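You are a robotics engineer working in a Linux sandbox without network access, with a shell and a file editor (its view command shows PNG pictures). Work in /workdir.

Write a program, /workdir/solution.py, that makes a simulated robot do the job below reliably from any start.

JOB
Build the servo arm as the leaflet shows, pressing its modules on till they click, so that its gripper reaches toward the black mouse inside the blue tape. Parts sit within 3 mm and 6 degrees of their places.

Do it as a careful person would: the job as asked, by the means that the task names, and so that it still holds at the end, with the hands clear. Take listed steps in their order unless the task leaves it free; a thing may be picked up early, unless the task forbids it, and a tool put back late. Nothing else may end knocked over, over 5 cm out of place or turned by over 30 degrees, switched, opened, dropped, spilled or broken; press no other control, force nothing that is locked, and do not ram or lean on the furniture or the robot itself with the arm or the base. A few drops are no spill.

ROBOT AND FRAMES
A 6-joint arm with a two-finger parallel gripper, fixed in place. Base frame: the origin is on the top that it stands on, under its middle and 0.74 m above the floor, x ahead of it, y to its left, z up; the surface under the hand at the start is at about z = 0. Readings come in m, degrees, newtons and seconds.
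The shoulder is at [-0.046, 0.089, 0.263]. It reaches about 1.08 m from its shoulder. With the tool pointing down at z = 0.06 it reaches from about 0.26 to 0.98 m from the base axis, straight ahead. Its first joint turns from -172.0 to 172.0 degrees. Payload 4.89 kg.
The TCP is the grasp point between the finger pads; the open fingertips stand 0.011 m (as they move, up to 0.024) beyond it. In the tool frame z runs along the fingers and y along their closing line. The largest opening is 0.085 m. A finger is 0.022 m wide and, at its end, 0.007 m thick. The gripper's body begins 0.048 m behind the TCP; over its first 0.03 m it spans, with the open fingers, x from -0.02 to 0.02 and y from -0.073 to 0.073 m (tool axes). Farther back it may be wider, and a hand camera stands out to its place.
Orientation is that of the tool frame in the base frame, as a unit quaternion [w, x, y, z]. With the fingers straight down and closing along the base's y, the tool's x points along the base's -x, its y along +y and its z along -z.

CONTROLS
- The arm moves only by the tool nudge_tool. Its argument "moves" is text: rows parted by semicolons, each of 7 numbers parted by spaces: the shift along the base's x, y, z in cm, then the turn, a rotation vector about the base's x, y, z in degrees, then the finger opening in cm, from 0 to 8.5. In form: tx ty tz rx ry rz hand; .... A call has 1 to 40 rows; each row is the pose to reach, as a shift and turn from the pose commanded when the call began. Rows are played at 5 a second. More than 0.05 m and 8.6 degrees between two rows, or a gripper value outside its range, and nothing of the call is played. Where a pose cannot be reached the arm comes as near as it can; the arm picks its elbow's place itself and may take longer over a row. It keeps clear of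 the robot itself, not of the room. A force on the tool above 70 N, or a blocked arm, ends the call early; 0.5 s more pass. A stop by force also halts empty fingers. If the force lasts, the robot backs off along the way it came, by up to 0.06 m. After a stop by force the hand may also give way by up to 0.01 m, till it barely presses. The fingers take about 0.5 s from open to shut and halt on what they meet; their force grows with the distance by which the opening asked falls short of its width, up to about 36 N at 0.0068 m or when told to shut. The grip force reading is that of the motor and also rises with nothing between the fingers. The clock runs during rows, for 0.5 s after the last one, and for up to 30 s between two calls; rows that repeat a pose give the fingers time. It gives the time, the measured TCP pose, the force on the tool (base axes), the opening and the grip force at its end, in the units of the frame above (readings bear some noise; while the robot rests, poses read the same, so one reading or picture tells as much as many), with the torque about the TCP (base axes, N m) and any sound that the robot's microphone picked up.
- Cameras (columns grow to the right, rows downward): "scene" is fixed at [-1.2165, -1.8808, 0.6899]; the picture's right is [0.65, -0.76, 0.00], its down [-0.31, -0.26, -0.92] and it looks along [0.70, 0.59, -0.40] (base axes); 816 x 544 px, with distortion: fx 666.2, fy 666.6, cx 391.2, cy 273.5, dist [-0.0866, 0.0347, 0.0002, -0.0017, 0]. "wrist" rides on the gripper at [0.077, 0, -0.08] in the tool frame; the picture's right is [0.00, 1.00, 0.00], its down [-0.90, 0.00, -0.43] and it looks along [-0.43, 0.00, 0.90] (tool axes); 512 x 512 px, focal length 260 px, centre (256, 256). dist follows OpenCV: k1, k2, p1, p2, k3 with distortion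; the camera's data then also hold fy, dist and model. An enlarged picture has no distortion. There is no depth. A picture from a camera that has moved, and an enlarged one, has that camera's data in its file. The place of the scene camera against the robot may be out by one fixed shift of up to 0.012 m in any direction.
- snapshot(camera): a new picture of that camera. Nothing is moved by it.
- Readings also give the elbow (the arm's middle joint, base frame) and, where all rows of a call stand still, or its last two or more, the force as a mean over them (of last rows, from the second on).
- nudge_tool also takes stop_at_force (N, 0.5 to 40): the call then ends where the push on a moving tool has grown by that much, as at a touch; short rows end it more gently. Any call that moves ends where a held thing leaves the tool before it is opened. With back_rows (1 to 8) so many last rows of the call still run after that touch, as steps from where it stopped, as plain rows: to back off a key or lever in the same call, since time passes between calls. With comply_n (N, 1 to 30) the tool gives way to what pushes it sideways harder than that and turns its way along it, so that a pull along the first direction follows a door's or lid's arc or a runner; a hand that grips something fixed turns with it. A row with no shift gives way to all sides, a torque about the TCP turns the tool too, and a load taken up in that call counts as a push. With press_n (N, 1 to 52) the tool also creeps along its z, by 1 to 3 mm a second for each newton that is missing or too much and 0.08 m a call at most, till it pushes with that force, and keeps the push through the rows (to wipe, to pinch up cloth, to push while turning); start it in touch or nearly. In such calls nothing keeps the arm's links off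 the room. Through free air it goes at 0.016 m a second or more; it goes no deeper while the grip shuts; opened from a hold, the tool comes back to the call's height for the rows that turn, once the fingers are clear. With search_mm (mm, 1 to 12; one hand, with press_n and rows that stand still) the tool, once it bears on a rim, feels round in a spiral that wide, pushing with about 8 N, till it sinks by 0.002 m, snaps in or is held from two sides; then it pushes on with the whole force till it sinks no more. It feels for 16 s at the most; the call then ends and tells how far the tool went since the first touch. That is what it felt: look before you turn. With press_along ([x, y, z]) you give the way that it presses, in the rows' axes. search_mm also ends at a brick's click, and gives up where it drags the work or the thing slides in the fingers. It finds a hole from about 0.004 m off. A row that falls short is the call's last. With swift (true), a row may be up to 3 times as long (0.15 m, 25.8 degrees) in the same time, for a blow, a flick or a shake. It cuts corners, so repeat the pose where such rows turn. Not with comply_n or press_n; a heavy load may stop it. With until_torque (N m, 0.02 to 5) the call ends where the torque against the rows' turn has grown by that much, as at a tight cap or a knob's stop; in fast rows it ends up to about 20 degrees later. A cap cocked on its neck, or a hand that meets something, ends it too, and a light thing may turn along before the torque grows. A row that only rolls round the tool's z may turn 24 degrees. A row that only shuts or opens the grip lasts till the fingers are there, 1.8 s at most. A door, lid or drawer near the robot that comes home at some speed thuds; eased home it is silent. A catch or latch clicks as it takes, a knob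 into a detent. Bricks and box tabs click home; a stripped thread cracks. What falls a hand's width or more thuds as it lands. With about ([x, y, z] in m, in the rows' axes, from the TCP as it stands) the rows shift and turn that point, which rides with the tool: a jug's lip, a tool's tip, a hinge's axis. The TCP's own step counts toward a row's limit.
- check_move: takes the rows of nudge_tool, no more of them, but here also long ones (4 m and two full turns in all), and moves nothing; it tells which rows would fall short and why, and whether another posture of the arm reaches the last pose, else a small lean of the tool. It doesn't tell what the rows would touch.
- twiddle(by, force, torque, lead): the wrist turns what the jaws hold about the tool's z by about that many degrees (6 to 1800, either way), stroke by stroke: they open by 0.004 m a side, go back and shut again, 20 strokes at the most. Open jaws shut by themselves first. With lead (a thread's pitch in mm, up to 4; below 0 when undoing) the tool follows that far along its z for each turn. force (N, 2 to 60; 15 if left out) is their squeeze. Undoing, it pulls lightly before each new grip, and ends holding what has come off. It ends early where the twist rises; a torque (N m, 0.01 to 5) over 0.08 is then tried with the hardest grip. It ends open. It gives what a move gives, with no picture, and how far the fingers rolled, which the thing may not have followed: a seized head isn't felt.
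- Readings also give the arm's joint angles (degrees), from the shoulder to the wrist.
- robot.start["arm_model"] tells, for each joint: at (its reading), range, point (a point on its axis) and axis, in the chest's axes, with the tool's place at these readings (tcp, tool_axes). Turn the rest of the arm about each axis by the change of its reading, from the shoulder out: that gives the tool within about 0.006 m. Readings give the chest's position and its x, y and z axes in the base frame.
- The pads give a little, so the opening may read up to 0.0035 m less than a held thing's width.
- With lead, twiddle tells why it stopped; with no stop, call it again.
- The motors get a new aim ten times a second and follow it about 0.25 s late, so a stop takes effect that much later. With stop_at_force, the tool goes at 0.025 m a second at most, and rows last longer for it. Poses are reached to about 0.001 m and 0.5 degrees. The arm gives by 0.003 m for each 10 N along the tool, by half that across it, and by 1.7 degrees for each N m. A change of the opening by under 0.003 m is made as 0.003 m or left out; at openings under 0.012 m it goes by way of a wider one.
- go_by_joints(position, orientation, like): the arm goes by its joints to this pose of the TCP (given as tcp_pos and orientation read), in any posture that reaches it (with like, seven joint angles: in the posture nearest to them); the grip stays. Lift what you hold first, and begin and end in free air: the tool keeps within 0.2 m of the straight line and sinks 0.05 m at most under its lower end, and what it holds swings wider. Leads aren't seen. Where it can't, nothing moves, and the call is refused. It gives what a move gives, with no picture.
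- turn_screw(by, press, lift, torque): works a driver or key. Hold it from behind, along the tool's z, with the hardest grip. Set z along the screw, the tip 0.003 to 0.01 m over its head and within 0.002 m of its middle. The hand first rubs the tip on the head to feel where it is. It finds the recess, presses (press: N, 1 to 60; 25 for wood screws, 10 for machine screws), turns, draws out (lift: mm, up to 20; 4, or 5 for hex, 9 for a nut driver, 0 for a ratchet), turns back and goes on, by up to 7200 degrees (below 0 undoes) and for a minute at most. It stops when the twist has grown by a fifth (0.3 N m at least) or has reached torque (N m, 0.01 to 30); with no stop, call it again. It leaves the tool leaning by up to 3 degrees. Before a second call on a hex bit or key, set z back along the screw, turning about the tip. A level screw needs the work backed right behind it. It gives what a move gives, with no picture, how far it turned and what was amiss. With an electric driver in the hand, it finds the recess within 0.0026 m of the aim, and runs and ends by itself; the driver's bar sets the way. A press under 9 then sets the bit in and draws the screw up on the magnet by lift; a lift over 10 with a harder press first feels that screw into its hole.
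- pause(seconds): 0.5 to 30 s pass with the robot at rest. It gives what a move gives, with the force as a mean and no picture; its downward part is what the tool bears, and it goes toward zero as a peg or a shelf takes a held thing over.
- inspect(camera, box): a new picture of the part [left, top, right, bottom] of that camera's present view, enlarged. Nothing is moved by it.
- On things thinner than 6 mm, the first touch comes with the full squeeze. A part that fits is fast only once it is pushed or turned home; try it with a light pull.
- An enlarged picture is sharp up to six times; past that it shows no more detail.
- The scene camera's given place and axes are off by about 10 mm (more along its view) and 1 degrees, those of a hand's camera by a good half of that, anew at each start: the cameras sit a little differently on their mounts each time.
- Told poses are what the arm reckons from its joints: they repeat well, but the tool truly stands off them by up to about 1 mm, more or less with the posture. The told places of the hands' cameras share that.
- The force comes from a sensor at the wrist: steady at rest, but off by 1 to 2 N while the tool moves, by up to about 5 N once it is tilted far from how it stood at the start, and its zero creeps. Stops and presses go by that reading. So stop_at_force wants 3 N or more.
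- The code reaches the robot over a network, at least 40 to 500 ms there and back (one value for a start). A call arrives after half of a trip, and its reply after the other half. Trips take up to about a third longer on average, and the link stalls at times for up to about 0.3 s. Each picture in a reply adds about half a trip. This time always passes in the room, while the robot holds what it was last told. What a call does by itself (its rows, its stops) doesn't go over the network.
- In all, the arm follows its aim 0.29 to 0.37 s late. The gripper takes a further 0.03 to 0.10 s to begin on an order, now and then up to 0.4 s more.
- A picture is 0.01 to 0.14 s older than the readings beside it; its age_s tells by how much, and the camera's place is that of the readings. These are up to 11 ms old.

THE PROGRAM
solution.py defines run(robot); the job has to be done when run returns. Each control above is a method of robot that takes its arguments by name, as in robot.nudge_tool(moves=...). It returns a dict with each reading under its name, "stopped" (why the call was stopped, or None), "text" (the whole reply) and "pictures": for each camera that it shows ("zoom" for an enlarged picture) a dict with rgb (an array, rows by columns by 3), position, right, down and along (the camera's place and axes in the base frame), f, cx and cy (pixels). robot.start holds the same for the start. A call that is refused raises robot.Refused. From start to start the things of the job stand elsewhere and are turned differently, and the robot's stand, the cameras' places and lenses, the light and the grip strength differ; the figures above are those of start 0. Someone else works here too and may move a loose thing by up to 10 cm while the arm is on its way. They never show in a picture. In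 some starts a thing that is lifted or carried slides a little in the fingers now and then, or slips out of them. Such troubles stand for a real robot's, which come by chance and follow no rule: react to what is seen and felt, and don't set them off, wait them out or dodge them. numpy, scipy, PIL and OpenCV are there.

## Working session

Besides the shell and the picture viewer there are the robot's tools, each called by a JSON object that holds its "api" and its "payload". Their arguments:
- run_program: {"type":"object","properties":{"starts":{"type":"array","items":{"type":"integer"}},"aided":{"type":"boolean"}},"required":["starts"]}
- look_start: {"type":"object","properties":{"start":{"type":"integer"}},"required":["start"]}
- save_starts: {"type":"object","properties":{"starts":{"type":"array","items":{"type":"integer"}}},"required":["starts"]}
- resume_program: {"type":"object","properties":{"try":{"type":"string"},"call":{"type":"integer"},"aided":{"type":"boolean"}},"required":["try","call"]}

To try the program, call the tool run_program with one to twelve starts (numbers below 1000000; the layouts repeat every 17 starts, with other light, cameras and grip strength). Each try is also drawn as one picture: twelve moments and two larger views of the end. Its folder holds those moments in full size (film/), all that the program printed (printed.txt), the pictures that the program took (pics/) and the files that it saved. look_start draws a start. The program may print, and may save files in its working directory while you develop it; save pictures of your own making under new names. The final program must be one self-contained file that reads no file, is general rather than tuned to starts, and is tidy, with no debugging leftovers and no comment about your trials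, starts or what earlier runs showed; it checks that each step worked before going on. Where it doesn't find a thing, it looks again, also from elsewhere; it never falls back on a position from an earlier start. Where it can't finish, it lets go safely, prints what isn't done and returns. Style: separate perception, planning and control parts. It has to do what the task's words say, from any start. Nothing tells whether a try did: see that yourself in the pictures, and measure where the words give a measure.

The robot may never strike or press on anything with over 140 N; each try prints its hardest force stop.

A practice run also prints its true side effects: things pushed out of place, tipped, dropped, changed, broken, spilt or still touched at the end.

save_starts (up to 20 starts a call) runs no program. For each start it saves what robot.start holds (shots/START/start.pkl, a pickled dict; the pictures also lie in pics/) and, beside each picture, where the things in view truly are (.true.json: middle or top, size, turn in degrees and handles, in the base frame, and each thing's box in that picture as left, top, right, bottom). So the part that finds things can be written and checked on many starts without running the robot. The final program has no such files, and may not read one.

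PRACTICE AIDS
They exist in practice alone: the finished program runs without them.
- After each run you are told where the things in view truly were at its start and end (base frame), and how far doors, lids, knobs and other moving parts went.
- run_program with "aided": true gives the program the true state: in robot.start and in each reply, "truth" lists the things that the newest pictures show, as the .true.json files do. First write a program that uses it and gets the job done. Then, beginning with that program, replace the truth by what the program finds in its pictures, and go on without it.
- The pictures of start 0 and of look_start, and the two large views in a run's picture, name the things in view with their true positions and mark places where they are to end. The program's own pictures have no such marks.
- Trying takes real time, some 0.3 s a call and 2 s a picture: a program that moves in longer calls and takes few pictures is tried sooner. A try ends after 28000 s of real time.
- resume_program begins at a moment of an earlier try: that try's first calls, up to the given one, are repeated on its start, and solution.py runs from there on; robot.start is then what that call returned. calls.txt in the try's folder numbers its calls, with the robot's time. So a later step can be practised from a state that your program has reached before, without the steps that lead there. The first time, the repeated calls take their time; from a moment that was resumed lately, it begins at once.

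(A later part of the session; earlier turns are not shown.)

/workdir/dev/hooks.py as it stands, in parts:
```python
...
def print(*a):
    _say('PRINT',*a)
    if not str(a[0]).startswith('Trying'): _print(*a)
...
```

```bash
cd /workdir && cat src/60_job.py
```

```text
class Scout:
    """Moves the hand about, and keeps the scene up to date from what its camera sees."""

    AHEAD = (120, 0, 392, 272)      # the part of the picture that looks along the fingers

    def __init__(self, robot):
        self.arm = Arm(robot)
        self.kinematics = Kinematics(robot.start)
        self.scene = Scene(table=LEAFLET.high[2])
        self.load = None

    def space(self, without=None):
        return Space(self.kinematics, self.scene, without)

    def go(self, tool, opening=None, then=()):
        """Travels to a pose, if there is a free way to it and the arm can go on to the poses after it."""
        arm = self.arm
        if not self.kinematics.reaches(arm.aim):
            arm.move(self.kinematics.eased(arm.aim, arm.roll), speed=0.5)
        cruise = 0 if self.load else self.scene.table + 175
        ways = routes(self.space(), arm.aim, tool, max(opening or 0, arm.width), self.load, cruise)
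        for way in itertools.islice(ways, 3):
            if arm.can_follow(way + list(then)):
                arm.follow(way, opening)
                return True
        return False

    def face(self, spot, distance, yaw=0, lean=(0, 0), unhidden=False):
        """Brings the camera over a spot, with the hand empty and open; tells whether it could."""
        tools = viewpoints(self.space(), self.arm.lens, spot, distance, yaw, lean, unhidden)
        return any(self.go(tool, FULL_OPENING) for tool in itertools.islice(tools, 6))

    def look_round(self, spot, distance, radius, leans, unhidden=False):
        """Enlarged views of the table round a spot, one for each wished lean."""
        ring = np.add(spot, [radius * heading(angle) for angle in range(0, 360, 30)])
        yaw = -100 if apply(inverse(self.scene.board), spot)[1] > 0 else 100
        return [self.arm.view(ring, 1.1) for lean in leans if self.face(spot, distance, yaw, lean, unhidden)]

    def find_board(self):
        """Finds the board, and with it the camera's true place on the hand."""
        arm, kinematics = self.arm, self.kinematics
        start = kinematics.coordinates(arm.aim)
        arm.move(kinematics.tool_at([start[0], max(start[1], 465), max(start[2], 380), *start[3:]]), FULL_OPENING)
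        for bearing in (0, 35, -35, 70, -70):
            if not self.go(kinematics.tool_at([bearing, 465, 420, 0, 0, bearing])):
                continue
            view = arm.view()
            arm.lens.table = table_colour([view])
            board = find_board(view, kinematics.shoulder * (1, 1, 0) + 600 * heading(bearing))
            if board is None:
                continue
            wishes = ((0, (0, 0)), (0, (20, 0)), (70, (0, 20)), (130, (10, 0)), (-70, (-10, -20)), (-150, (0, 0)))
            views = [arm.view(apply(board, BOARD.points))
                     for yaw, lean in wishes if self.face(board[:3, 3], 440, yaw, lean)]
            if len(views) >= 4:
                rough = guess_mount(arm.lens, views, [fit_board(board, view).place for view in views])
                board = calibrate_fully(arm.lens, views, rough)
                if board is not None:
                    self.scene.board = pose(board[:3, 3], yaw=yaw_of(board))
                    return
            arm.lens.mount = TOLD_MOUNT.copy()
        raise Trouble('the base board was not found')

    def sweep(self, columns, rows, distance):
        """A wide and an enlarged view from over each of some points in the board's frame."""
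        views = []
        for number, x in enumerate(columns):
            for y in rows[::1 if number % 2 else -1]:
                spot = apply(self.scene.board, (x, y, 0))
                if self.kinematics.serves(spot) and self.face(spot, distance, -100 if y > 0 else 100):
                    views += [self.arm.view(), self.arm.view(window=self.AHEAD)]
        return views

    def survey(self):
        """Finds the parts and all else that stands round the board."""
        scene = self.scene
        kinds = {name: (part.shape, part.period) for name, part in PARTS.items()} | {'stand': (STAND, 180)}
        views = self.sweep((-400, -200, 0, 200, 400), (-200, 0, 200), 470)
        self.arm.lens.table = table_colour(views[1::2])
        leaflets = [(LEAFLET, place) for place in find_leaflets(views, scene.board)]
        found = {}
        for rows in ((), (-100, 100), (-290, 0, 230)):
            views += self.sweep((-500, -300, -100, 100, 300, 440), rows, 430)
            relief = Relief(Grid.about(scene.board, (660, 440), 4.0), views)
            known = [(BOARD, scene.board)] + leaflets + [(kinds[name][0], place) for name, place in found.items()]
            spots = [spot for spot in relief.spots(known) if self.kinematics.serves(spot)]
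            found |= recognise({name: kind for name, kind in kinds.items() if name not in found}, spots, views, known)
            if found.keys() >= PARTS.keys():
                break
        scene.table = scene.board[2, 3]
        scene.loose = {name: found[name] for name in PARTS if name in found}
        scene.fixtures = leaflets + [(STAND, place) for name, place in found.items() if name not in PARTS]
        scene.clutter = relief.clutter(scene.things())
        scene.enclose()

    def find_again(self, name):
        """Looks for a part that is not where it was thought to be, first close by and then all over the table."""
        part, scene = PARTS[name], self.scene
        regions = [(apply(scene.board, (x, 0, 0)), 330, 480) for x in (-280, 280)]
        if name in scene.loose:
            spot = np.r_[foot(part.shape, scene.loose[name])[:2], scene.table]
            regions = [(spot, 150, 340), (spot, 300, 480)] + regions
        for middle, reach, distance in regions:
            views = self.look_round(middle, distance, reach + 20, ((20, 0), (0, 20), (0, -20)))
            others = scene.around(middle, 1.5 * reach, name)
            for merit, place in seek(part, views, scene.floors(middle, reach), others) if views else ():
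                if not self.kinematics.serves(foot(part.shape, place)):
                    continue
                if merit < 0.8 or foot(part.shape, place)[2] > scene.table + 5 or part.shape.words:
                    merit, place = self.look_closely(name, place)
                if merit > LEAST_MERIT + 0.05:
                    return scene.note(name, place)
        raise Trouble(f'the {name} was not found')

    def look_closely(self, name, guess):
        """Looks from several sides at what may be a part: (merit, pose)."""
        part, scene = PARTS[name], self.scene
        spot = apply(guess, part.shape.middle)
        views = self.look_round(spot, 270, part.shape.radius + 35, ((0, 0), (30, 0), (-10, 30), (-10, -30)), True)
        if len(views) < 2:
            return 0.0, guess
        return study(part, guess, views, scene.levels(spot), scene.around(spot, 150, name))

    def find_board_again(self):
        scene = self.scene
        views = self.look_round(scene.board[:3, 3], 520, 260, ((20, 0), (0, 20), (0, -20)))
        found = refit_board(scene.assembly(), scene.board, views) if views else None
        if found is None or not np.nanmedian(found.support) > 0.5:
            raise Trouble('the base board was not found')
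        scene.board = found.place

    def check(self, name, least=LEAST_MERIT):
        """Looks at a loose part from where the hand is; tells whether it is about where it should be."""
        part, place = PARTS[name], self.scene.loose[name]
        view = self.arm.view(apply(place, part.shape.corners), 1.7)
        merit, seen = examine(part, place, [view], self.scene.around(place[:3, 3], 120, name))
        if merit > least:
            self.scene.loose[name] = seen
        return merit > least


class Builder(Scout):
    """Takes the parts and builds them in."""

    def __init__(self, robot):
        super().__init__(robot)
        self.taken_at = None        # the tool's pose when it shut on the load
        self.in_hand = None         # how the load looked when its hold was last known
        self.unsure = set()         # the things that have to be looked for
        self.shaken = False         # whether something fell since the parts that lie free on the board were checked

    def holding(self):
        return self.load is not None and self.arm.width > 0.5 * self.load.width and self.arm.opening == 0

    def locate(self):
        """Looks for all things whose place is not sure."""
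        if 'board' in self.unsure:
            self.find_board_again()
            self.unsure.discard('board')
        for name in [name for name in PARTS if name in self.unsure]:
            self.find_again(name)
            self.unsure.discard(name)

    def take(self, name, planner):
        """Picks a part up as a planner says, and gives what it planned for it; None if there is no plan."""
        scene, confirmed = self.scene, False
        for _ in range(8):
            plan, expected = planner(), scene.loose[name]
            if plan is None:
                return None
            pick, goal = plan
            if not self.go(pick.hover, pick.opening, [pick.tool]):
                scene.barred.append(pick.tool)
            elif self.check(name) or confirmed:
                if is_near(expected, scene.loose[name], 3, 4):
                    self.grip(pick, scene.loose[name] @ inverse(expected) @ pick.tool)
                    return goal
            else:
                self.find_again(name)
                confirmed = coincide(PARTS[name].shape, expected, scene.loose[name], 4)
        raise Trouble(f'the {name} could not be approached')

    def grip(self, pick, tool):
        """Goes down on a part, shuts the fingers, and lifts it."""
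        arm, load = self.arm, replace(pick.load)
        place = tool @ load.hold
        arm.move(tool @ pose((0, 0, -35)))
        self.unsure.add(load.name)
        if arm.feel(tool, 7):
            self.scene.barred.append(tool)
            raise Trouble(f'the fingers met something at the {load.name}')
        arm.fingers(0, 4)
        if not (-load.width / 2 if pick.rough else -4.5) < arm.width - load.width < 2.5:
            arm.fingers(pick.opening)
            self.scene.barred.append(tool)
            raise Trouble(f'the fingers did not close on the {load.name}')
        load.hold = load.hold.copy()
        load.hold[[0, 2], 3] = (inverse(arm.tool) @ place)[[0, 2], 3]
        self.in_hand = fit_hold(load.shape, load.hold, arm.view(apply(place, load.shape.corners), 1.4),
                                self.scene.around(place[:3, 3], 80, load.name))
        self.load, self.taken_at = load, tool
        del self.scene.loose[load.name]
        self.unsure.discard(load.name)
        arm.move(shifted(arm.aim, (0, 0, 2 if pick.rough else 26)))

    def bring(self, place, height):
        """Carries the load to some height over a pose, and gives a view of it there."""
        arm, load = self.arm, self.load
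        end = place @ inverse(load.hold)
        if not self.go(shifted(end, (0, 0, height)), then=[end]):
            self.scene.barred.append(end)
            raise Trouble(f'there is no way to carry the {load.name}')
        if not self.holding():
            raise Trouble(f'the {load.name} slipped out')
        view = arm.view(np.r_[apply(arm.tool @ load.hold, load.shape.corners), apply(place, load.shape.corners)], 1.4)
        slide = slide_in_hand(load.shape, self.in_hand, view, self.scene.around(place[:3, 3], 150))
        if slide is None:
            raise Trouble(f'the {load.name} has moved far in the fingers')
        load.hold, self.in_hand.place = slide @ load.hold, slide @ self.in_hand.place
        return view

    def let_go(self):
        """Opens the fingers, draws the hand back, and gives the pose in which the load was left."""
        arm, load = self.arm, self.load
        arm.ease()
        place = arm.tool @ load.hold
        arm.fingers(min(load.width + 9, FULL_OPENING))
        self.load, self.scene.loose[load.name] = None, place
        arm.move(arm.aim @ pose((0, 0, -HOVER)))
        return place

    def put_down(self, place, final):
        """Lets the load go on the table in one pose, from which it is to come to rest in another."""
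        name = self.load.name
        self.bring(place, 26)
        self.arm.feel(shifted(place @ inverse(self.load.hold), (0, 0, -4)), 4, 2.0)
        self.let_go()
        self.scene.loose[name] = final
        if not (is_near(place, final, 1, 1) and self.check(name, 0.7)):
            self.unsure.add(name)

    def aim_at(self, name, seat):
        """Brings the load over its seat: (the seat as it is found, the tool's pose that puts the load home)."""
        scene, load, part = self.scene, self.load, PARTS[name]
        for height in sorted({0, part.mate[2]}, reverse=True):
            view = self.bring(scene.board @ scene.true_seat(name, seat), height + part.travel + 35)
        if part.clicks and angle_between(-load.hold[:3, 2], np.array(Z)) > MOST_TILT:
            raise Trouble(f'the {name} has tilted in the fingers')
        held = view.tool @ load.hold
        if part.round_piece and part.round_piece[0] == Z and not part.keyed_unseen:
            load.hold = spun(load.hold, part.mate, fit_spin(load.shape, held, view, []))
        if part.parent:
            under, place = PARTS[part.parent], scene.board @ scene.built[part.parent]
            others = [thing for thing in scene.around(place[:3, 3], 150) if thing[0] is not under.shape]
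            twist = fit_spin(under.shape, place, view, others + [(load.shape, held)])
            if abs(twist) > PLAY:
                scene.built[part.parent] = spun(scene.built[part.parent], under.mate, twist)
        seat = scene.true_seat(name, seat)
        return seat, self.board_under(part, seat, view) @ seat @ inverse(load.hold)

    def board_under(self, part, seat, view):
        """The board's pose as a view of the load over its seat shows it; a clear view of its deck corrects it."""
        scene, others = self.scene, [(part.shape, view.tool @ self.load.hold)]
        found = fit_mate(scene.assembly(), scene.board, apply(seat, part.mate), [view], others, 4 if part.parent else 6)
        clear = found.support[0] > 0.88 and not part.parent
        if found.support[0] < 0.4 or difference(found.place, scene.board)[0] > (6 if clear else 3):
            self.unsure.add('board')
            raise Trouble('the board is not where it was')
        if clear:
            scene.board = pose(np.r_[found.place[:2, 3], scene.table], yaw=yaw_of(found.place))
        return found.place if found.support[0] > 0.6 else scene.board

    def insert(self, part, end):
        """Lowers the load till it has slid on to its seat; tells whether it has."""
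        arm = self.arm

        def sunk():
            return arm.tool[2, 3] - end[2, 3] < max(part.travel - 4, 4)

        if not is_near(arm.aim, shifted(end, (0, 0, arm.aim[2, 3] - end[2, 3])), 1, 1):
            arm.move(shifted(end, (0, 0, part.travel + 35)), speed=0.5)
        if arm.feel(shifted(end, (0, 0, part.travel + 6)), 6):
            return False
        unloaded = arm.force
        arm.feel(shifted(end, (0, 0, -2 if part.clicks else -4)), 5, 1.5)
        if part.keyed_unseen and not sunk():
            self.feel_for_key(apply(self.load.hold, part.mate), sunk, unloaded)
        if not sunk():
            arm.play([arm.aim] * 5, press_n=10)
        if not (sunk() or part.keyed_unseen):
            arm.play([arm.aim] * 5, press_n=10, search_mm=3)
        return sunk() or arm.clicked()

    def feel_for_key(self, mouth, sunk, unloaded):
        """Turns the load under a light push till its socket drops on to the peg, which a dip on the way points to.

        It turns about the socket's mouth, a point in the tool's frame.
        """
        arm = self.arm
        step, push, lowest_yet = np.copysign(7, arm.roll), 7, np.inf

        def spin(angle):
            slack, pivot = 0.1 * (arm.force - unloaded) * (1, 1, 0), apply(arm.aim, mouth)
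            arm.play([pose(pivot + slack * share, yaw=angle * share) @ shifted(arm.aim, -pivot)
                      for share in (0.2, 0.4, 0.6, 0.8, 1, 1, 1)], press_n=push)

        for _ in range(22):
            spin(step)
            if arm.torque[2] * np.sign(step) < -0.15:
                spin(-2 * np.sign(step))
            if sunk():
                return
            if arm.tool[2, 3] > lowest_yet + 0.4:
                step, push, lowest_yet = np.copysign(4, -step), 10, np.inf
            lowest_yet = min(lowest_yet, arm.tool[2, 3])

    def press(self, end, forces):
        """Presses harder and harder till there is a click, or the tool has sunk too far."""
        arm = self.arm
        for force in forces:
            if not arm.clicked() and arm.tool[2, 3] > end[2, 3] - 3.5:
                arm.play([arm.aim] * 5, press_n=force)
        arm.ease()

    def push_home(self, name, place):
        """Presses on top of a part with the shut fingertips, if it is seen to stand on its seat."""
        arm = self.arm
        if not (self.check(name) and is_near(place, self.scene.loose[name], 5, 5)):
            return
        end = plan_push(self.space(name), name, place)
        if end is not None and self.go(shifted(end, (0, 0, 30)), 0, [end]):
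            arm.feel(shifted(end, (0, 0, -2)), 5, 1.5)
            self.press(end, (15, 22, 28, 34))
            arm.move(shifted(end, (0, 0, HOVER)), FULL_OPENING)

    def seat(self, name, planned):
        """Puts the load in its place, presses it home and checks it."""
        arm, scene, part = self.arm, self.scene, PARTS[name]
        for _ in range(3):
            seat, end = self.aim_at(name, planned)
            arm.sounds.clear()
            if self.insert(part, end):
                break
            arm.ease()
            arm.move(shifted(arm.aim, (0, 0, part.travel + 25)), speed=0.5)
        else:
            raise Trouble(f'the {name} does not go on')
        if part.clicks:
            self.press(end, (12, 18, 22, 26))
        self.let_go()
        place = scene.loose[name] = scene.board @ seat
        if part.clicks and not arm.clicked():
            self.push_home(name, place)
        if not (part.clicks and arm.clicked()):
            if not self.check(name):
                self.unsure |= {name, 'board'}
            if part.clicks or name in self.unsure or not is_near(place, scene.loose[name], 2.2, 4):
                raise Trouble(f'the {name} is not home')
        del scene.loose[name]
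        scene.built[name] = seat

    def remedy(self, name):
        """Moves a part to where it is easier to take; tells whether that could be done."""
        goal = self.take(name, lambda: plan_remedy(self.kinematics, self.scene, name))
        if goal is not None:
            self.put_down(*goal)
            self.locate()
        return goal is not None

    def drag(self, name):
        """Drags a part that cannot be lifted; tells whether that could be done."""
        shift = self.take(name, lambda: plan_drag(self.space(name), name, self.scene.loose[name]))
        if shift is not None:
            self.arm.feel(shifted(self.arm.aim, shift), 12)
            self.let_go()
            self.unsure.add(name)
            self.locate()
        return shift is not None

    def clear_away(self, name):
        """Moves a part from where it lies; first a neighbour, if that keeps the hand from it."""
        scene = self.scene
        if self.remedy(name):
            return
        other = blocker(self.kinematics, scene, name)
        if other in scene.built:
            scene.loose[other] = scene.board @ scene.built.pop(other)
        if not (other and self.remedy(other) and self.remedy(name)) and not self.drag(name):
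            scene.barred.clear()
            self.unsure.add(name)
            raise Trouble(f'the hand finds no room at the {name}')

    def look_ahead(self, name):
        """Before a tall part goes on, moves the later parts that it would put out of reach."""
        if PARTS[name].seat[2] + PARTS[name].shape.high[2] > 130:
            for later in [other for other in self.scene.loose if other != name]:
                space = Space(self.kinematics, self.scene.before(later), later)
                if not easy_to_seat(space, later, self.scene.loose[later]) and \
                        easy_to_seat(self.space(later), later, self.scene.loose[later]) or \
                        plan_seating(space, later, self.scene.loose[later]) is None:
                    self.remedy(later)

    def review(self):
        """Looks whether the parts that do not click are still in their places; those that are not count as loose."""
        scene = self.scene
        for name in scene.lying_free():
            part, place = PARTS[name], scene.board @ scene.built[name]
            views = self.look_round(place[:3, 3], 300, part.shape.radius + 30, ((0, 0), (20, 20)), True)
            if not views:
                continue
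            seat = scene.built.pop(name)
            merit, seen = examine(part, place, views, scene.around(place[:3, 3], 150))
            board = fit_mate(scene.assembly(), scene.board, seat[:3, 3], views, [(part.shape, seen)], 4)
            if np.nan_to_num(board.support).mean() > 0.7:
                place = board.place @ seat
            if merit > LEAST_MERIT and is_near(place, seen, 2.4, 4.5):
                scene.built[name] = seat
            else:
                scene.loose[name] = seen if merit > LEAST_MERIT else place
                self.find_again(name)
                if is_near(place, scene.loose[name], 2.4, 4.5):
                    scene.built[name] = seat
                    del scene.loose[name]
        self.shaken = False

    def recover(self):
        """Gets the hand empty and clear after some trouble."""
        arm, scene, load = self.arm, self.scene, self.load
        arm.play([arm.aim] * 2)
        if self.holding():
            arm.ease()
            arm.move(shifted(arm.aim, (0, 0, 20)), speed=0.5)
            return self.set_aside()
        if load is not None:
            place = arm.tool @ load.hold
            scene.loose[load.name] = shifted(place, (0, 0, scene.table - foot(load.shape, place)[2]))
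            scene.barred.append(self.taken_at)
            self.unsure.add(load.name)
            self.load, self.shaken = None, True
        back = arm.aim @ pose((0, 0, -40))
        if self.kinematics.reaches(back):
            arm.move(back, speed=0.5)

    def set_aside(self):
        """Lays the load down on a free spot by touch alone: upright if it nearly is, else as it is turned now."""
        arm, load, space = self.arm, self.load, self.space()
        place = arm.tool @ load.hold
        if place[2, 2] > 0.9:
            place = pose(place[:3, 3], yaw=yaw_of(place))
        under = foot(load.shape, place)
        for spot in free_spots(space, load.shape, under):
            end = shifted(place, spot - under) @ inverse(load.hold)
            roomy = space.room(shifted(end, (0, 0, 8)), load.width + 12, load) > 6
            if roomy and self.go(shifted(end, (0, 0, 35)), then=[end]):
                arm.feel(shifted(end, (0, 0, -10)), 4, 2.0)
                self.let_go()
                self.unsure.add(load.name)
                return
        raise Trouble(f'there is no room to lay the {load.name} down')

    def advance(self, name):
        """Builds a part in, or does the next thing that this needs."""
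        scene = self.scene
        if name not in scene.loose:
            self.find_again(name)
        for other in scene.in_the_way(name):
            self.clear_away(other)
        if self.next_part() == name:
            self.look_ahead(name)
            seat = self.take(name, lambda: plan_seating(self.space(name), name, scene.loose[name]))
            if seat is None:
                self.clear_away(name)
            else:
                self.seat(name, seat)

    def next_part(self):
        return next((name for name in PARTS if name not in self.scene.built), None)

    def build(self):
        """Builds all parts in, in their order, and tries again after trouble."""
        tries, troubled = collections.Counter(), False
        while tries[self.next_part()] < MOST_TRIES:
            tries[self.next_part()] += 1
            try:
                if troubled:
                    self.recover()
                    troubled = False
                self.locate()
                if self.shaken or self.next_part() is None:
                    self.review()
                if self.next_part() is None:
                    return
                self.advance(self.next_part())
            except SETBACKS as trouble:
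                print(f'Trying again: {trouble}.')
                troubled = True

    def withdraw(self):
        """Ends with the hand empty and well above everything."""
        for _ in range(3):
            try:
                if self.load is not None:
                    self.recover()
                if self.scene.board is not None:
                    self.face(self.scene.board[:3, 3], 520)
                return
            except SETBACKS as trouble:
                print(f'While withdrawing: {trouble}.')


def run(robot):
    builder = Builder(robot)
    try:
        builder.find_board()
        builder.survey()
        builder.build()
    except Exception as trouble:
        print(f'Stopped: {trouble}.')
    builder.withdraw()
    left = [name for name in PARTS if name not in builder.scene.built]
    print('Not built in: ' + ', '.join(left) if left else 'The servo arm is built.')
```

```bash
cd /workdir && sed -n 595,731p runs/047_start6008/calls.txt | cut -c1-150; ls runs/047_start6008/pics | grep png | sed 's/_.*//' | tr '\n' ' '
```

```text
595 921.4 s check_move
596 922.5 s nudge_tool
597 924.5 s nudge_tool
598 927.8 s check_move
599 928.0 s check_move
600 928.1 s check_move
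601 930.8 s check_move
602 930.9 s check_move
603 931.1 s check_move
604 933.3 s check_move
605 933.5 s check_move
606 933.6 s check_move
607 936.5 s check_move
608 936.7 s check_move
609 936.8 s check_move
610 939.9 s check_move
611 940.0 s check_move
612 940.1 s check_move
613 943.7 s check_move
614 943.8 s check_move
615 944.0 s check_move
616 946.7 s check_move
617 946.9 s check_move
618 947.0 s check_move
619 952.3 s check_move
620 952.5 s check_move
621 952.7 s check_move
622 953.8 s nudge_tool
623 955.7 s nudge_tool
624 962.9 s check_move
625 963.1 s check_move
626 963.3 s check_move
627 968.7 s check_move
628 968.9 s check_move
629 969.0 s check_move
630 974.1 s check_move
631 974.3 s check_move
632 974.5 s check_move
633 978.9 s check_move
634 984.7 s check_move
635 990.7 s check_move
636 990.9 s check_move
637 995.3 s check_move
638 995.5 s check_move
639 995.6 s check_move
640 999.4 s check_move
641 999.5 s check_move
642 999.7 s check_move
643 1000.8 s nudge_tool
644 1002.8 s nudge_tool
645 1008.0 s check_move
646 1008.2 s check_move
647 1008.3 s check_move
648 1012.0 s check_move
649 1012.2 s check_move
650 1012.4 s check_move
651 1016.7 s check_move
652 1016.9 s check_move
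653 1017.0 s check_move
654 1021.8 s check_move
655 1027.9 s check_move
656 1032.9 s check_move
657 1033.1 s check_move
658 1033.3 s check_move
659 1041.5 s check_move
660 1041.7 s check_move
661 1041.8 s check_move
662 1049.3 s check_move
663 1049.4 s check_move
664 1049.6 s check_move
665 1050.8 s nudge_tool
666 1052.7 s nudge_tool
667 1061.9 s check_move
668 1062.1 s check_move
669 1062.2 s check_move
670 1092.3 s check_move
671 1100.7 s check_move
672 1100.8 s check_move
673 1100.9 s check_move
674 1106.5 s check_move
675 1106.7 s check_move
676 1106.8 s check_move
677 1107.9 s nudge_tool
678 1109.8 s nudge_tool
679 1139.9 s check_move
680 1140.1 s check_move
681 1140.2 s check_move
682 1152.8 s nudge_tool
683 1184.0 s nudge_tool
684 1214.0 s check_move
685 1214.2 s check_move
686 1214.4 s check_move
687 1244.5 s check_move
688 1244.6 s check_move
689 1244.8 s check_move
690 1255.6 s check_move
691 1255.8 s check_move
692 1256.0 s check_move
693 1257.2 s nudge_tool
694 1268.6 s check_move
695 1268.7 s check_move
696 1268.8 s check_move
697 1279.5 s check_move
698 1279.6 s check_move
699 1279.9 s check_move
700 1311.0 s nudge_tool
701 1325.7 s check_move
702 1325.9 s check_move
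703 1326.0 s check_move
704 1356.1 s check_move
705 1356.2 s check_move
706 1356.4 s check_move
707 1371.8 s check_move
708 1371.9 s check_move
709 1372.1 s check_move
710 1397.8 s nudge_tool
711 1413.7 s check_move
712 1413.9 s check_move
713 1414.0 s check_move
714 1444.1 s check_move
715 1444.3 s check_move
716 1444.5 s check_move
717 1475.6 s nudge_tool
718 1495.1 s check_move
719 1495.2 s check_move
720 1495.5 s check_move
721 1525.5 s check_move
722 1525.7 s check_move
723 1525.9 s check_move
724 1536.9 s check_move
725 1537.1 s check_move
726 1537.3 s check_move
727 1567.4 s check_move
728 1567.6 s check_move
729 1567.8 s check_move
730 1567.9 s check_move
731 1570.0 s nudge_tool
000 000 005 008 012 015 019 023 026 030 031 035 036 039 040 044 045 048 049 053 054 057 058 062 063 066 067 071 072 075 076 080 081 084 085 089 090 093 094 098 103 112 116 119 122 126 129 132 136 140 145 150 154 158 162 168 171 176 180 191 194 198 201 211 214 217 221 225 229 246 250 255 267 271 275 279 283 287 291 308 313 317 334 338 343 347 351 355 360 378 382 386 390 394 398 406 409 413 416 419 423 426 429 433 437 441 519 523 527 543 547 551 569 573 577 596 600 604 
```

```bash
cd /workdir && cat src/50_control.py; cat src/10_geometry.py | sed -n 1,140p
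```

```text
# ======================================================================================
# Control
# ======================================================================================

GIVE = 0.37                 # mm by which the arm yields to each newton along the tool
MOST_TRIES = 12             # for each part
MOST_TILT = 5.0             # of a part in the fingers that is to be pressed home


class Trouble(Exception):
    """A step did not go as planned."""


SETBACKS = (Trouble, ValueError, LookupError, cv2.error)    # also what a fit raises on a picture that shows too little


class Arm:
    """Moves the tool and takes pictures."""

    def __init__(self, robot):
        self.robot = robot
        self.lens = Lens()
        self.opening = FULL_OPENING         # as last asked for
        self.camera_offsets = []
        self.sounds = []
        self.note(robot.start)
        self.aim = self.tool

    def note(self, reply):
        w, x, y, z = reply['orientation']
        self.tool = pose(np.array(reply['tcp_pos']) * 1000, Rotation.from_quat([x, y, z, w]).as_matrix())
        self.width = reply['width'] * 1000
        self.roll = reply['joint angles'][-1]
        self.force = np.array(reply['ft_force'])
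        self.torque = np.array(reply['ft_torque'])
        return reply

    def call(self, control, **arguments):
        """Uses one of the robot's controls and listens for sounds."""
        try:
            reply = control(**arguments)
        except self.robot.Refused as refusal:
            raise Trouble(f'the robot refused: {refusal}') from refusal
        for line in reply.get('text', '').splitlines():
            if line.startswith('heard'):
                self.sounds += re.findall('[a-z]+', line)[1:]
        return reply

    def clicked(self):
        return 'snap' in self.sounds or 'click' in self.sounds

    def rows(self, tools):
        """Poses as the text of rows."""
        rows, spin = [], np.zeros(3)
        for tool in tools:
            short = turn_of(tool[:3, :3] @ self.aim[:3, :3].T)
            spin = min((short, short - 360 * unit(short)), key=lambda way: np.linalg.norm(way - spin))
            rows.append(np.r_[(tool[:3, 3] - self.aim[:3, 3]) / 10, spin, self.opening / 10])
        return '; '.join(' '.join(f'{value:.3f}' for value in row) for row in rows)

    def can_follow(self, tools):
        """Asks the robot whether it could go through the poses."""
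        some = tools[::-1][::len(tools) // 40 + 1][::-1]
        return 'fall short' not in self.call(self.robot.check_move, moves=self.rows(some))['text']

    def play(self, tools, opening=None, **options):
        """Plays poses as rows, in one call."""
        self.opening = self.opening if opening is None else float(np.clip(opening, 0, FULL_OPENING))
        reply = self.note(self.call(self.robot.nudge_tool, moves=self.rows(tools), **options))
        if 'press_n' in options:
            self.aim = self.tool @ pose((0, 0, -GIVE * self.force @ self.tool[:3, 2]))
        elif reply['stopped'] or difference(tools[-1], self.tool)[0] > 2:
            self.aim = shifted(self.tool, -GIVE * self.force * (np.linalg.norm(self.force) > 4))
        else:
            self.aim = blend(tools[-1], self.tool, 0.5)
        if 'left the tool' in (reply['stopped'] or ''):
            raise Trouble('the part slipped out of the fingers')
        return reply

    def follow(self, tools, opening=None, speed=1.0):
        """Goes through the poses, starting and ending gently."""
        rows = pace([self.aim] + list(tools), speed)
        rows += [rows[-1]] * 2
        for first in range(0, len(rows), 40):
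            reply = self.play(rows[first:first + 40], opening)
            if reply['stopped']:
                raise Trouble(f"the arm stopped on its way: {reply['stopped']}")
        if difference(rows[-1], self.tool)[0] > 2:
            self.play(straight(self.aim, rows[-1])[:38] + [rows[-1]] * 2)
        if difference(rows[-1], self.tool)[0] > 5:
            raise Trouble('the arm fell short of its aim')

    def move(self, tool, opening=None, speed=1.0):
        self.follow(straight(self.aim, tool), opening, speed)

    def feel(self, tool, force, spacing=5.0):
        """Goes straight to a pose unless the tool meets something; tells whether it did."""
        rows = straight(self.aim, tool, spacing)
        return bool(self.play(rows[:39] + [rows[:39][-1]], stop_at_force=force)['stopped'])

    def ease(self):
        """Takes the push off the tool."""
        for _ in range(3):
            if -self.force @ self.tool[:3, 2] < 3:
                break
            self.play([self.tool] * 3)

    def fingers(self, opening, rows=3):
        return self.play([self.aim] * rows, opening)

    def view(self, points=None, pad=1.25, window=None):
        """A picture; enlarged on the given points or window, if any."""
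        if points is not None:
            whole = self.robot.start['pictures']['wrist']
            pixels = View(whole, self.tool, self.width, self.lens).pixels(points)
            side = whole['rgb'].shape[0]
            low, high = np.clip(pixels.min(0), 0, side), np.clip(pixels.max(0), 0, side)
            size = int(np.clip((high - low).max() * pad, side / 5, side - 2))
            left, top = np.clip((low + high - size) / 2, 0, side - size)
            window = (left, top, left + size, top + size)
        if window is None:
            picture = self.call(self.robot.snapshot, camera='wrist')['pictures']['wrist']
        else:
            picture = self.call(self.robot.inspect, camera='wrist', box=[int(v) for v in window])['pictures']['zoom']
        axes = Rotation.from_matrix(np.c_[picture['right'], picture['down'], picture['along']]).as_matrix()
        told = pose(np.array(picture['position']) * 1000, axes) @ inverse(TOLD_MOUNT)
        self.camera_offsets.append(told[:3, 3] - self.tool[:3, 3])
        told = shifted(told, -np.mean(self.camera_offsets, axis=0))
        return View(picture, blend(self.tool, told, 0.5), self.width, self.lens)


def blend(first, second, share):
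    step = turn_of(second[:3, :3] @ first[:3, :3].T)
    return pose(first[:3, 3] + share * (second - first)[:3, 3], turn(step * share) @ first[:3, :3])


def pace(tools, speed):
    """Rows along a path, within the limits of a row and slower at both ends."""
    efforts = [max(shift / 44, spin / 8) / speed for shift, spin in map(difference, tools, tools[1:])]
    marks = np.r_[0, np.cumsum(efforts)] + np.arange(len(tools)) * 1e-9
    count = int(np.ceil(marks[-1] + 1.2))
    steps = np.minimum(np.minimum(np.arange(1, count + 1), np.arange(count, 0, -1)) * 0.4, 1)
    while steps.sum() < marks[-1]:
        steps = np.insert(steps, len(steps) // 2, 1.0)
    places = np.interp(np.cumsum(steps) / steps.sum() * marks[-1], marks, np.arange(len(tools)))
    return [blend(tools[min(int(at), len(tools) - 2)], tools[min(int(at), len(tools) - 2) + 1],
                  at - min(int(at), len(tools) - 2)) for at in places]
"""Builds the servo arm kit on its base board, in the order of its leaflet.

Lengths are in mm and angles in degrees; poses are 4 x 4 matrices in the robot's base frame.
The file has five parts: geometry, the kit's description, perception, planning and control.
"""
import collections
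import functools
import itertools
import re
from dataclasses import dataclass, field, replace

import cv2
import numpy as np
from scipy import fft, ndimage
from scipy.spatial import ConvexHull, KDTree
from scipy.spatial.transform import Rotation


# ======================================================================================
# Geometry
# ======================================================================================

def score(option):
    """The number that leads a tuple, to sort options by."""
    return option[0]


def turn(vector):
    """Rotation matrix of a rotation vector."""
    return cv2.Rodrigues(np.radians(np.asarray(vector, float)))[0]


def turn_of(matrix):
    """Rotation vector of a rotation matrix, or of a pose."""
    return Rotation.from_matrix(matrix[:3, :3]).as_rotvec(degrees=True)


def pose(place=(0, 0, 0), rotation=None, yaw=0.0):
    result = np.eye(4)
    result[:3, :3] = turn((0, 0, yaw)) if rotation is None else rotation
    result[:3, 3] = place
    return result


def small_pose(six):
    """Pose from a shift and a rotation vector."""
    return pose(six[:3], turn(six[3:]))


def inverse(frame):
    return pose(-frame[:3, :3].T @ frame[:3, 3], frame[:3, :3].T)


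def apply(frame, points):
    return np.asarray(points, float) @ frame[:3, :3].T + frame[:3, 3]


def shifted(frame, shift):
    return pose(frame[:3, 3] + shift, frame[:3, :3])


def spun(frame, point, angle):
    """A pose turned about its own z axis through one of its points."""
    return frame @ pose(point, yaw=angle) @ pose(np.negative(point))


def yaw_of(frame):
    return np.degrees(np.arctan2(frame[1, 0], frame[0, 0]))


def heading(angle):
    return np.array([np.cos(np.radians(angle)), np.sin(np.radians(angle)), 0.0])


def wrap(angle, period=360.0):
    return (angle + period / 2) % period - period / 2


def unit(vector):
    vector = np.asarray(vector, float)
    return vector / (np.linalg.norm(vector, axis=-1, keepdims=True) + 1e-12)


def difference(first, second):
    """Distance and angle between two poses."""
    step = inverse(first) @ second
    return np.linalg.norm(step[:3, 3]), np.linalg.norm(turn_of(step))


def is_near(first, second, shift, angle):
    return bool(np.less(difference(first, second), (shift, angle)).all())


class Solid:
    """A convex piece of one material: the hull of some points."""

    def __init__(self, material, points):
        points = np.asarray(points, float)
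        hull = ConvexHull(points)
        _, first, face = np.unique(np.round(hull.equations, 5) + 0.0, axis=0,
                                   return_index=True, return_inverse=True)
        self.material = material
        self.points = points[hull.vertices]
        self.planes = hull.equations[first]
        self.low, self.high = points.min(0), points.max(0)
        ends, sides = [], []
        for index, (corners, neighbours) in enumerate(zip(hull.simplices, hull.neighbors)):
            for k, other in enumerate(neighbours):
                if other > index and face[other] != face[index]:
                    ends.append(points[np.delete(corners, k)])
                    sides.append((face[index], face[other]))
        self.edges, self.sides = np.array(ends), np.array(sides)

    def depth(self, origin, rays):
        """How far each ray goes till it meets the solid; infinite where it misses."""
        slope = rays @ self.planes[:, :3].T
        slope[np.abs(slope) < 1e-9] = 1e-9
        reach = -(self.planes[:, :3] @ origin + self.planes[:, 3]) / slope
        enter = np.where(slope < 0, reach, -np.inf).max(1)
        leave = np.where(slope > 0, reach, np.inf).min(1)
        return np.where((enter < leave) & (enter > 0), enter, np.inf)

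    def gap(self, points):
        """Distance of points from the solid, never too large; below zero inside it."""
        outside = np.maximum(self.low - points, points - self.high)
        to_box = np.linalg.norm(np.maximum(outside, 0), axis=1) + np.minimum(outside.max(1), 0)
        return np.maximum(to_box, (points @ self.planes[:, :3].T + self.planes[:, 3]).max(1))


def span(extent):
    """A pair of bounds; a single number is a width about zero."""
    return (-extent / 2, extent / 2) if np.isscalar(extent) else extent


def box(material, x, y, z, bevel=0.0):
    """A block, with all its edges cut back by the bevel."""
    bounds = np.array([span(x), span(y), span(z)], float)
    points = []
    for axis in range(3 if bevel else 1):
        cut = bounds + np.where(np.arange(3) == axis, 0, bevel)[:, None] * [1, -1]
```

```bash
cd /workdir && sed -n 1,400p src/40_planning.py
```

```text
# ======================================================================================
# Planning
# ======================================================================================

HOVER = 60.0                # how far before a grasp the hand stops to look
EASY_REACH = 620.0          # the distance from the shoulder at which the arm moves most freely
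PLAY = 1.2                  # by how much a socket can turn on its peg
STANDING = 0.9995           # the cosine of the tilt up to which a part counts as upright


class Kinematics:
    """The arm's joint angles and links for a tool pose, with the elbow up and the wrist down."""

    def __init__(self, start):
        model = start['arm_model']
        points, axes = np.array(model['point']) * 1000, np.array(model['axis'])
        side = axes[1]
        self.shoulder = np.array(start['chest position']) * 1000 + points[0]
        self.offset = (points[6] - points[0]) @ side
        self.upper, self.fore = (np.linalg.norm(np.cross(points[b] - points[a], side)) for a, b in ((1, 3), (3, 4)))
        self.wrist = abs((points[6] - points[4]) @ axes[5])
        self.hand = (np.array(model['tcp']) * 1000 - points[5]) @ axes[6]
        self.limits = np.delete(np.array(model['range']), 2, axis=0) + [3, -3]
        self.limits[1, 0] = -13         # the elbow stays out of the space behind the robot
        self.limits[2] = (9, 157)
        self.limits[4] = (25, 155)

    def solve(self, tool):
        """Joint angles and the links as (end, end, radius); None where the pose is out of reach."""
        along = tool[:3, 2]
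        centre = tool[:3, 3] - self.hand * along
        x, y, _ = centre - self.shoulder
        if np.hypot(x, y) < self.offset + 12:
            return None
        swing = np.degrees(np.arctan2(y, x) - np.arcsin(self.offset / np.hypot(x, y)))
        ahead, side = heading(swing), heading(swing + 90)
        stub = unit(np.array([-along[2] * side[1], along[2] * side[0], along[0] * side[1] - along[1] * side[0]]))
        knuckle = centre - self.wrist * stub
        out, up = (knuckle - self.shoulder) @ ahead, knuckle[2] - self.shoulder[2]
        cosine = (out ** 2 + up ** 2 - self.upper ** 2 - self.fore ** 2) / (2 * self.upper * self.fore)
        if abs(cosine) > 1:
            return None
        bend = np.arccos(cosine)
        lean = np.arctan2(out, up) - np.arctan2(self.fore * np.sin(bend), self.upper + self.fore * cosine)
        pitch = lean + bend - np.arctan2(-stub[2], stub @ ahead)
        roll = np.arctan2(tool[:3, 1] @ stub, -tool[:3, 0] @ stub)
        joints = np.r_[swing, np.degrees([lean, bend, pitch, np.arccos(np.clip(along @ side, -1, 1)), roll])]
        if (joints < self.limits[:, 0]).any() or (joints > self.limits[:, 1]).any():
            return None
        elbow = self.shoulder + self.upper * (ahead * np.sin(lean) + np.array(Z) * np.cos(lean))
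        aside = self.offset * side
        links = [(self.shoulder + aside, elbow + aside, 62), (elbow, elbow + aside, 62), (elbow, knuckle - aside, 50),
                 (knuckle - aside - 20 * side, knuckle, 46), (knuckle - 25 * stub, centre, 44),
                 (centre - 25 * along, centre + 90 * along, 44)]
        return joints, links

    def reaches(self, tool):
        return self.solve(tool) is not None

    def eased(self, tool, roll):
        """A pose close by that takes the joints away from their ends."""
        outward = unit((tool[:3, 3] - self.shoulder) * (1, 1, 0))
        shift = 12 * outward * np.sign(EASY_REACH - self.radius(tool[:3, 3]))
        return shifted(tool, shift) @ pose(yaw=np.clip(roll, -165, 165) - roll)

    def roll(self, tool):
        return self.solve(tool)[0][5]

    def radius(self, points):
        return np.linalg.norm((points - self.shoulder)[..., :2], axis=-1)

    def serves(self, point):
        """Whether a point lies clear of the robot's own base and not far beyond its reach."""
        return 160 < self.radius(point) < 1170

    def bearing(self, point):
        return np.degrees(np.arctan2(point[1] - self.shoulder[1], point[0] - self.shoulder[0]))

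    def coordinates(self, tool):
        """Bearing, radius, height, lean (x, y) and yaw; the yaw follows the last joint's winding."""
        x, y, _ = tool[:3, 3] - self.shoulder
        along = tool[:3, 2]
        lean = unit([along[1], -along[0], 0]) * np.degrees(np.arccos(np.clip(-along[2], -1, 1)))
        bearing, yaw = np.degrees(np.arctan2(y, x)), yaw_of(turn(-lean) @ tool[:3, :3] @ DOWNWARD)
        solved = self.solve(tool)
        wound = solved[0][0] - solved[0][5] if solved else bearing
        return np.array([bearing, np.hypot(x, y), tool[2, 3], lean[0], lean[1], wound + wrap(yaw - wound)])

    def tool_at(self, values):
        bearing, radius, height, lean_x, lean_y, yaw = values
        place = np.r_[self.shoulder[:2] + radius * heading(bearing)[:2], height]
        return pose(place, turn((lean_x, lean_y, 0)) @ turn((0, 0, yaw)) @ DOWNWARD)


@dataclass
class Scene:
    """What the robot knows of the table."""
    table: float                                    # the height below which nothing may go
    board: np.ndarray = None
    wall: np.ndarray = None                         # a frame whose y axis points out of the free space
    ground: np.ndarray = None                       # the sides of a region that surely is table
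    loose: dict = field(default_factory=dict)       # name of a part: its pose
    built: dict = field(default_factory=dict)       # name of a part: its pose on the board
    fixtures: list = field(default_factory=list)    # (shape, pose)
    clutter: np.ndarray = field(default_factory=lambda: np.zeros((0, 3)))
    barred: list = field(default_factory=list)      # poses of the tool that it could not get to

    def structure(self):
        """The board and the parts on it as (shape, pose) in the board's frame."""
        return [(BOARD, np.eye(4))] + [(PARTS[name].shape, place) for name, place in self.built.items()]

    def lying_free(self):
        """The parts on the board that no click holds."""
        return [name for name in self.built if not PARTS[name].clicks]

    def assembly(self):
        """The same as one shape."""
        return Shape(*[Solid(solid.material, apply(place, solid.points))
                       for shape, place in self.structure() for solid in shape.solids])

    def things(self, without=None):
        """All known things as (shape, pose)."""
        found = [(PARTS[name].shape, place) for name, place in self.loose.items() if name != without] + self.fixtures
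        if self.board is not None:
            found += [(shape, self.board @ place) for shape, place in self.structure()]
        return found

    def around(self, point, distance, without=None):
        """The known things that come within about a distance of a point, seen from above."""
        return [(shape, place) for shape, place in self.things(without)
                if np.linalg.norm((apply(place, shape.middle) - point)[:2]) < distance + shape.radius]

    def floors(self, spot, reach):
        """The levels near a spot on which a dropped part may lie, as (middle, reach)."""
        tops = collections.defaultdict(list)
        for solid in self.assembly().solids:
            corners = apply(self.board, solid.points)
            if np.linalg.norm((corners - spot)[:, :2], axis=1).min() < reach or not tops:
                tops[round((solid.high[2] - DECK) / 14)].append(corners)
        found = [(np.r_[spot[:2], self.table], reach)]
        for level, corners in tops.items():
            low, high = (pick(np.concatenate(corners), 0)[:2] for pick in (np.min, np.max))
            low, high = np.maximum(low - 15, spot[:2] - reach), np.minimum(high + 15, spot[:2] + reach)
            if (low < high).all():
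                found.append((np.r_[(low + high) / 2, self.table + DECK + 14 * level], (high - low).max() / 2))
        return found

    def levels(self, point):
        """The heights of the table, and of the board if it lies near a point."""
        over_board = (np.abs(apply(inverse(self.board), point)[:2]) < BOARD.high[:2] + 20).all()
        return [self.table] + [self.table + DECK] * int(over_board)

    def cloud(self, without=None):
        return np.concatenate([apply(place, surface(shape)) for shape, place in self.things(without)] + [self.clutter])

    def before(self, name):
        """The scene as it will be when it is a part's turn."""
        done = list(PARTS)[:list(PARTS).index(name)]
        return replace(self, built={**{other: pose(PARTS[other].seat) for other in done}, **self.built},
                       loose={other: place for other, place in self.loose.items() if other not in done})

    def enclose(self):
        """Bounds the free space by the leaflets' backs, and takes what lies between the known things for table."""
        corners = np.concatenate([apply(place, shape.corners) for shape, place in self.things()])
        self.wall = self.board @ pose((0, max(apply(inverse(self.board), corners)[:, 1].max(), 380), 0))
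        feet = np.concatenate([apply(place, shape.corners) for shape, place in self.things() if shape is not LEAFLET])
        self.ground = ConvexHull(feet[:, :2]).equations

    def note(self, name, place):
        """Takes in where a part was found; what was taken for clutter there is that part."""
        self.loose[name] = place
        lifted = np.c_[self.clutter[:, :2], np.full(len(self.clutter), apply(place, PARTS[name].shape.middle)[2])]
        self.clutter = self.clutter[PARTS[name].shape.gap(apply(inverse(place), lifted)) > 16]

    def true_seat(self, name, seat):
        """A part's seat as the part under it really stands; the play of their joint takes up some of a twist."""
        part = PARTS[name]
        if not part.parent:
            return seat
        under = self.built[part.parent]
        twist = wrap(yaw_of(under), PARTS[part.parent].period)
        error = under @ inverse(pose(PARTS[part.parent].seat, yaw=yaw_of(under) - twist))
        return spun(error @ seat, part.mate, -np.clip(twist, -PLAY, PLAY))

    def in_the_way(self, name):
        """The loose parts that lie where a part is to go."""
        seated = [(PARTS[name].shape, self.board @ pose(PARTS[name].seat))]
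        return [other for other, place in self.loose.items()
                if other != name and overlaps(PARTS[other].shape, place, seated, -4.0)]

    def bars(self, tool):
        return any(is_near(tool, other, 12, 8) for other in self.barred)


def box_gaps(boxes, points):
    """The least distance from each box to some points."""
    if not len(points):
        return np.full(len(boxes), np.inf)
    outside = np.maximum(boxes[:, None, 0] - points, points - boxes[:, None, 1])
    return (np.sqrt((np.maximum(outside, 0) ** 2).sum(2)) + np.minimum(outside.max(2), 0)).min(1)


def distances_to_line(points, first, second):
    share = np.clip((points - first) @ (second - first) / ((second - first) ** 2).sum(), 0, 1)
    return np.linalg.norm(points - first - share[:, None] * (second - first), axis=1)


CORNERS = np.array(list(itertools.product((0, 1), repeat=3)))


def box_corners(boxes, frame):
    return apply(frame, boxes[:, CORNERS, np.arange(3)])


def lowest(boxes, frame):
    return box_corners(boxes, frame)[..., 2].min()


@dataclass
class Load:
    """A part in the fingers."""
    name: str
    width: float            # between the pads
    hold: np.ndarray        # the part's pose in the tool's frame

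    @property
    def shape(self):
        return PARTS[self.name].shape


class Space:
    """Tells how far the hand, its load and the arm keep from the things on the table."""

    def __init__(self, kinematics, scene, without=None):
        self.kinematics, self.scene, self.table = kinematics, scene, scene.table
        cloud = scene.cloud(without)
        self.points = cloud[cloud[:, 0].argsort()]
        self.columns = self.points.T.copy()
        tall = cloud[cloud[:, 2] > 45]
        self.tall = tall[np.unique(np.round(tall / 10), axis=0, return_index=True)[1]]

    def near(self, boxes, frame, within):
        """The least gap between some boxes and the things, counted up to a limit."""
        bounds = np.array([boxes[:, 0].min(0) - within, boxes[:, 1].max(0) + within])
        corners = box_corners(bounds[None], frame)[0]
        low, high = corners.min(0), corners.max(0)
        slab = slice(*np.searchsorted(self.columns[0], (low[0], high[0])))
        _, y, z = self.columns[:, slab]
        close = self.points[slab][(y > low[1]) & (y < high[1]) & (z > low[2]) & (z < high[2])]
        local = (close - frame[:3, 3]) @ frame[:3, :3]
        return min(box_gaps(boxes, local[((local > bounds[0]) & (local < bounds[1])).all(1)]).min(), within)

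    def room(self, tool, opening, load=None, within=30.0):
        """The least gap, counted up to a limit; below zero where the pose is blocked or out of reach."""
        solved = self.kinematics.solve(tool)
        if solved is None:
            return -100.0
        boxes = hand_boxes(opening)
        if lowest(boxes[:2], tool) < self.table + 1.2:
            return -100.0
        gap = min(self.near(boxes[:6], tool, within), self.near(boxes[6:], tool, within),
                  lowest(boxes[4:], tool) - self.table)
        if self.scene.wall is not None:
            gap = min(gap, -box_corners(boxes, inverse(self.scene.wall) @ tool)[..., 1].max())
        for first, second, radius in solved[1][2:]:
            gap = min(gap, min(first[2], second[2]) - radius - self.table)
        for first, second, radius in solved[1]:
            if len(self.tall) and min(first[2], second[2]) - radius - within < self.tall[:, 2].max():
                gap = min(gap, distances_to_line(self.tall, first, second).min() - radius - 6)
        if load is not None:
            place = tool @ load.hold
            gap = min(gap, self.near(load.shape.bounds, place, within), foot(load.shape, place)[2] - self.table)
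        return gap

    def sees(self, eye, spot):
        """Whether nothing tall stands between an eye and a spot."""
        return not len(self.tall) or distances_to_line(self.tall, spot + 40 * unit(eye - spot), eye).min() > 18

    def room_along(self, tools, opening, load=None, needed=-99.0):
        least = np.inf
        for tool in tools:
            least = min(least, self.room(tool, opening, load))
            if least < needed:
                break
        return least


def straight(first, second, spacing=20.0):
    """Poses on the straight way between two poses, without the first."""
    shift, spin = second[:3, 3] - first[:3, 3], turn_of(second[:3, :3] @ first[:3, :3].T)
    count = int(max(np.linalg.norm(shift) / spacing, np.linalg.norm(spin) / 6)) + 1
    return [pose(first[:3, 3] + shift * k / count, turn(spin * k / count) @ first[:3, :3]) for k in range(1, count + 1)]


def arc(kinematics, first, second, height):
    """Poses that rise to a height, swing over and sink again; lower where the reach demands it."""
    start, goal = kinematics.coordinates(first), kinematics.coordinates(second)
    change = goal - start
    length = np.hypot(np.radians(change[0]) * max(start[1], goal[1]), change[1])
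    count = int(max(length / 22, (abs(change[5]) + np.hypot(*change[3:5])) / 6)) + 1
    corners = []
    for share in np.linspace(0, 1, count + 1):
        values = start + share * change
        for level in np.r_[np.arange(height, min(start[2], goal[2]), -12.0), values[2]]:
            tool = kinematics.tool_at(np.r_[values[:2], level, values[3:]])
            if kinematics.reaches(tool):
                corners.append(tool)
                break
        else:
            return None
    corners = [first] + corners + [second]
    legs = [(a, b) for a, b in zip(corners, corners[1:]) if max(difference(a, b)) > 0.01]
    return [tool for a, b in legs for tool in straight(a, b, 25)] or [second]


def arcs(space, first, second, opening, load=None, cruise=0.0, margin=22.0):
    """Ways between two poses: those that keep a margin, the lowest first, and then the roomiest of the others."""
    ends = min(space.room(first, opening, load), space.room(second, opening, load))
    needed = min(margin, ends - 1.5)
    least, tight = min(3.0, needed - 1), []
    for height in max(first[2, 3], second[2, 3], cruise) + np.array([0, 25, 50, 80, 115, 150, 200, 260, 330]):
        tools = arc(space.kinematics, first, second, height)
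        if tools is None:
            continue
        between = [tool for tool in tools if min(np.linalg.norm((tool - end)[:2, 3]) for end in (first, second)) > 35]
        room = space.room_along(tools, opening, load, least)
        if room >= needed and space.room_along(between, opening, load, margin) >= margin:
            yield tools
        elif room > least:
            tight.append((room - height / 100, tools))
    yield from (tools for _, tools in sorted(tight, key=score, reverse=True))


def way_out(space, tool, opening, load):
    """Poses that lead from a pose to one from which the hand can rise, if something overhangs it."""
    needed = min(space.room(tool, opening, load), 10) - 1.5
    for distance in (0, 40, 80, 130):
        options = []
        for angle in range(0, 360, 30 if distance else 360):
            way = straight(tool, shifted(tool, distance * (heading(angle) + (0, 0, 0.15))), 10)
            above = [shifted(way[-1], (0, 0, rise)) for rise in range(20, 240, 20)]
            above = list(itertools.takewhile(space.kinematics.reaches, above))
            room = space.room_along(way + above, opening, load, needed)
            if room >= needed:
                options.append((room + space.room(way[-1], opening, load), way))
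        if options:
            return max(options, key=score)[1]
    return [tool]


def routes(space, first, second, opening, load=None, cruise=0.0):
    """Ways between two poses: arcs from one to the other, or else arcs that begin and end a little aside."""
    direct = arcs(space, first, second, opening, load, cruise)
    best = next(direct, None)
    if best is not None:
        yield best
        yield from direct
    else:
        out, back = (way_out(space, end, opening, load) for end in (first, second))
        for between in arcs(space, out[-1], back[-1], opening, load, cruise):
            yield out + between + back[::-1] + [second]


def attitude(yaw, toward=0.0, lean=0.0):
    """The tool's axes: turned by a yaw, and leaning so that the fingers point toward a bearing."""
    return turn(heading(toward - 90) * lean) @ turn((0, 0, yaw)) @ DOWNWARD


def viewpoints(space, lens, spot, distance, yaw, lean, unhidden=False):
    """Free poses from which the camera sees a spot along the fingers.

    Those come first that are nearest to a wished yaw and lean (outward, leftward), both from the spot's bearing.
    """
    bearing = space.kinematics.bearing(spot)
    options = itertools.product((0, 50, -50, 100, -100, 180), range(-40, 41, 10), (-30, -20, 0, 20, 30), (0, 90))
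    for spin, outward, leftward, farther in sorted(
            options, key=lambda o: abs(o[0]) / 4 + np.hypot(o[1] - lean[0], o[2] - lean[1]) + o[3] / 5):
        slant = np.hypot(outward, leftward)
        axes = attitude(bearing + yaw + spin, bearing + np.degrees(np.arctan2(leftward, outward)), slant)
        away = (distance + farther) / np.cos(np.radians(slant)) ** 0.7
        tool = pose(spot - axes[:, 2] * away - axes @ lens.mount[:3, 3], axes)
        if space.room(tool, FULL_OPENING) >= 20 and (not unhidden or space.sees((tool @ lens.mount)[:3, 3], spot)):
            yield tool


def finger_axes(closing, up, lean=0.0):
    """The tool's axes for closing along a line, with the fingers pointing down but for a lean about that line."""
    along = turn(closing * lean) @ unit(closing * (closing @ up) - up)
    return np.c_[np.cross(closing, along), closing, along]


def pinch_pose(pinch, place, flip):
    """The tool's pose for a pinch on a standing part."""
    axes = finger_axes(np.array(pinch.closing, float) * flip, np.array(Z))
    return place @ pose(pinch.point, axes) @ pose((0, 0, pinch.depth - tip_reach(pinch.width)))


def lean_cost(lean):
```

```bash
cd /workdir && cat > solution.py <<'E'
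def run(robot):
    print(robot.start['text'])
    r=robot.pause(seconds=0.5); print(r['text'])
    robot.snapshot(camera='wrist'); robot.snapshot(camera='scene')
E
sed -n 575,598p runs/047_start6008/calls.txt | tr '\n' ';'
```

```text
575 906.9 s check_move;576 907.0 s check_move;577 907.2 s check_move;578 909.4 s check_move;579 909.6 s check_move;580 909.8 s check_move;581 911.8 s check_move;582 912.1 s check_move;583 912.3 s check_move;584 914.1 s check_move;585 914.2 s check_move;586 914.4 s check_move;587 916.5 s check_move;588 916.7 s check_move;589 916.8 s check_move;590 918.5 s check_move;591 918.7 s check_move;592 918.8 s check_move;593 921.0 s check_move;594 921.2 s check_move;595 921.4 s check_move;596 922.5 s nudge_tool;597 924.5 s nudge_tool;598 927.8 s check_move;
```

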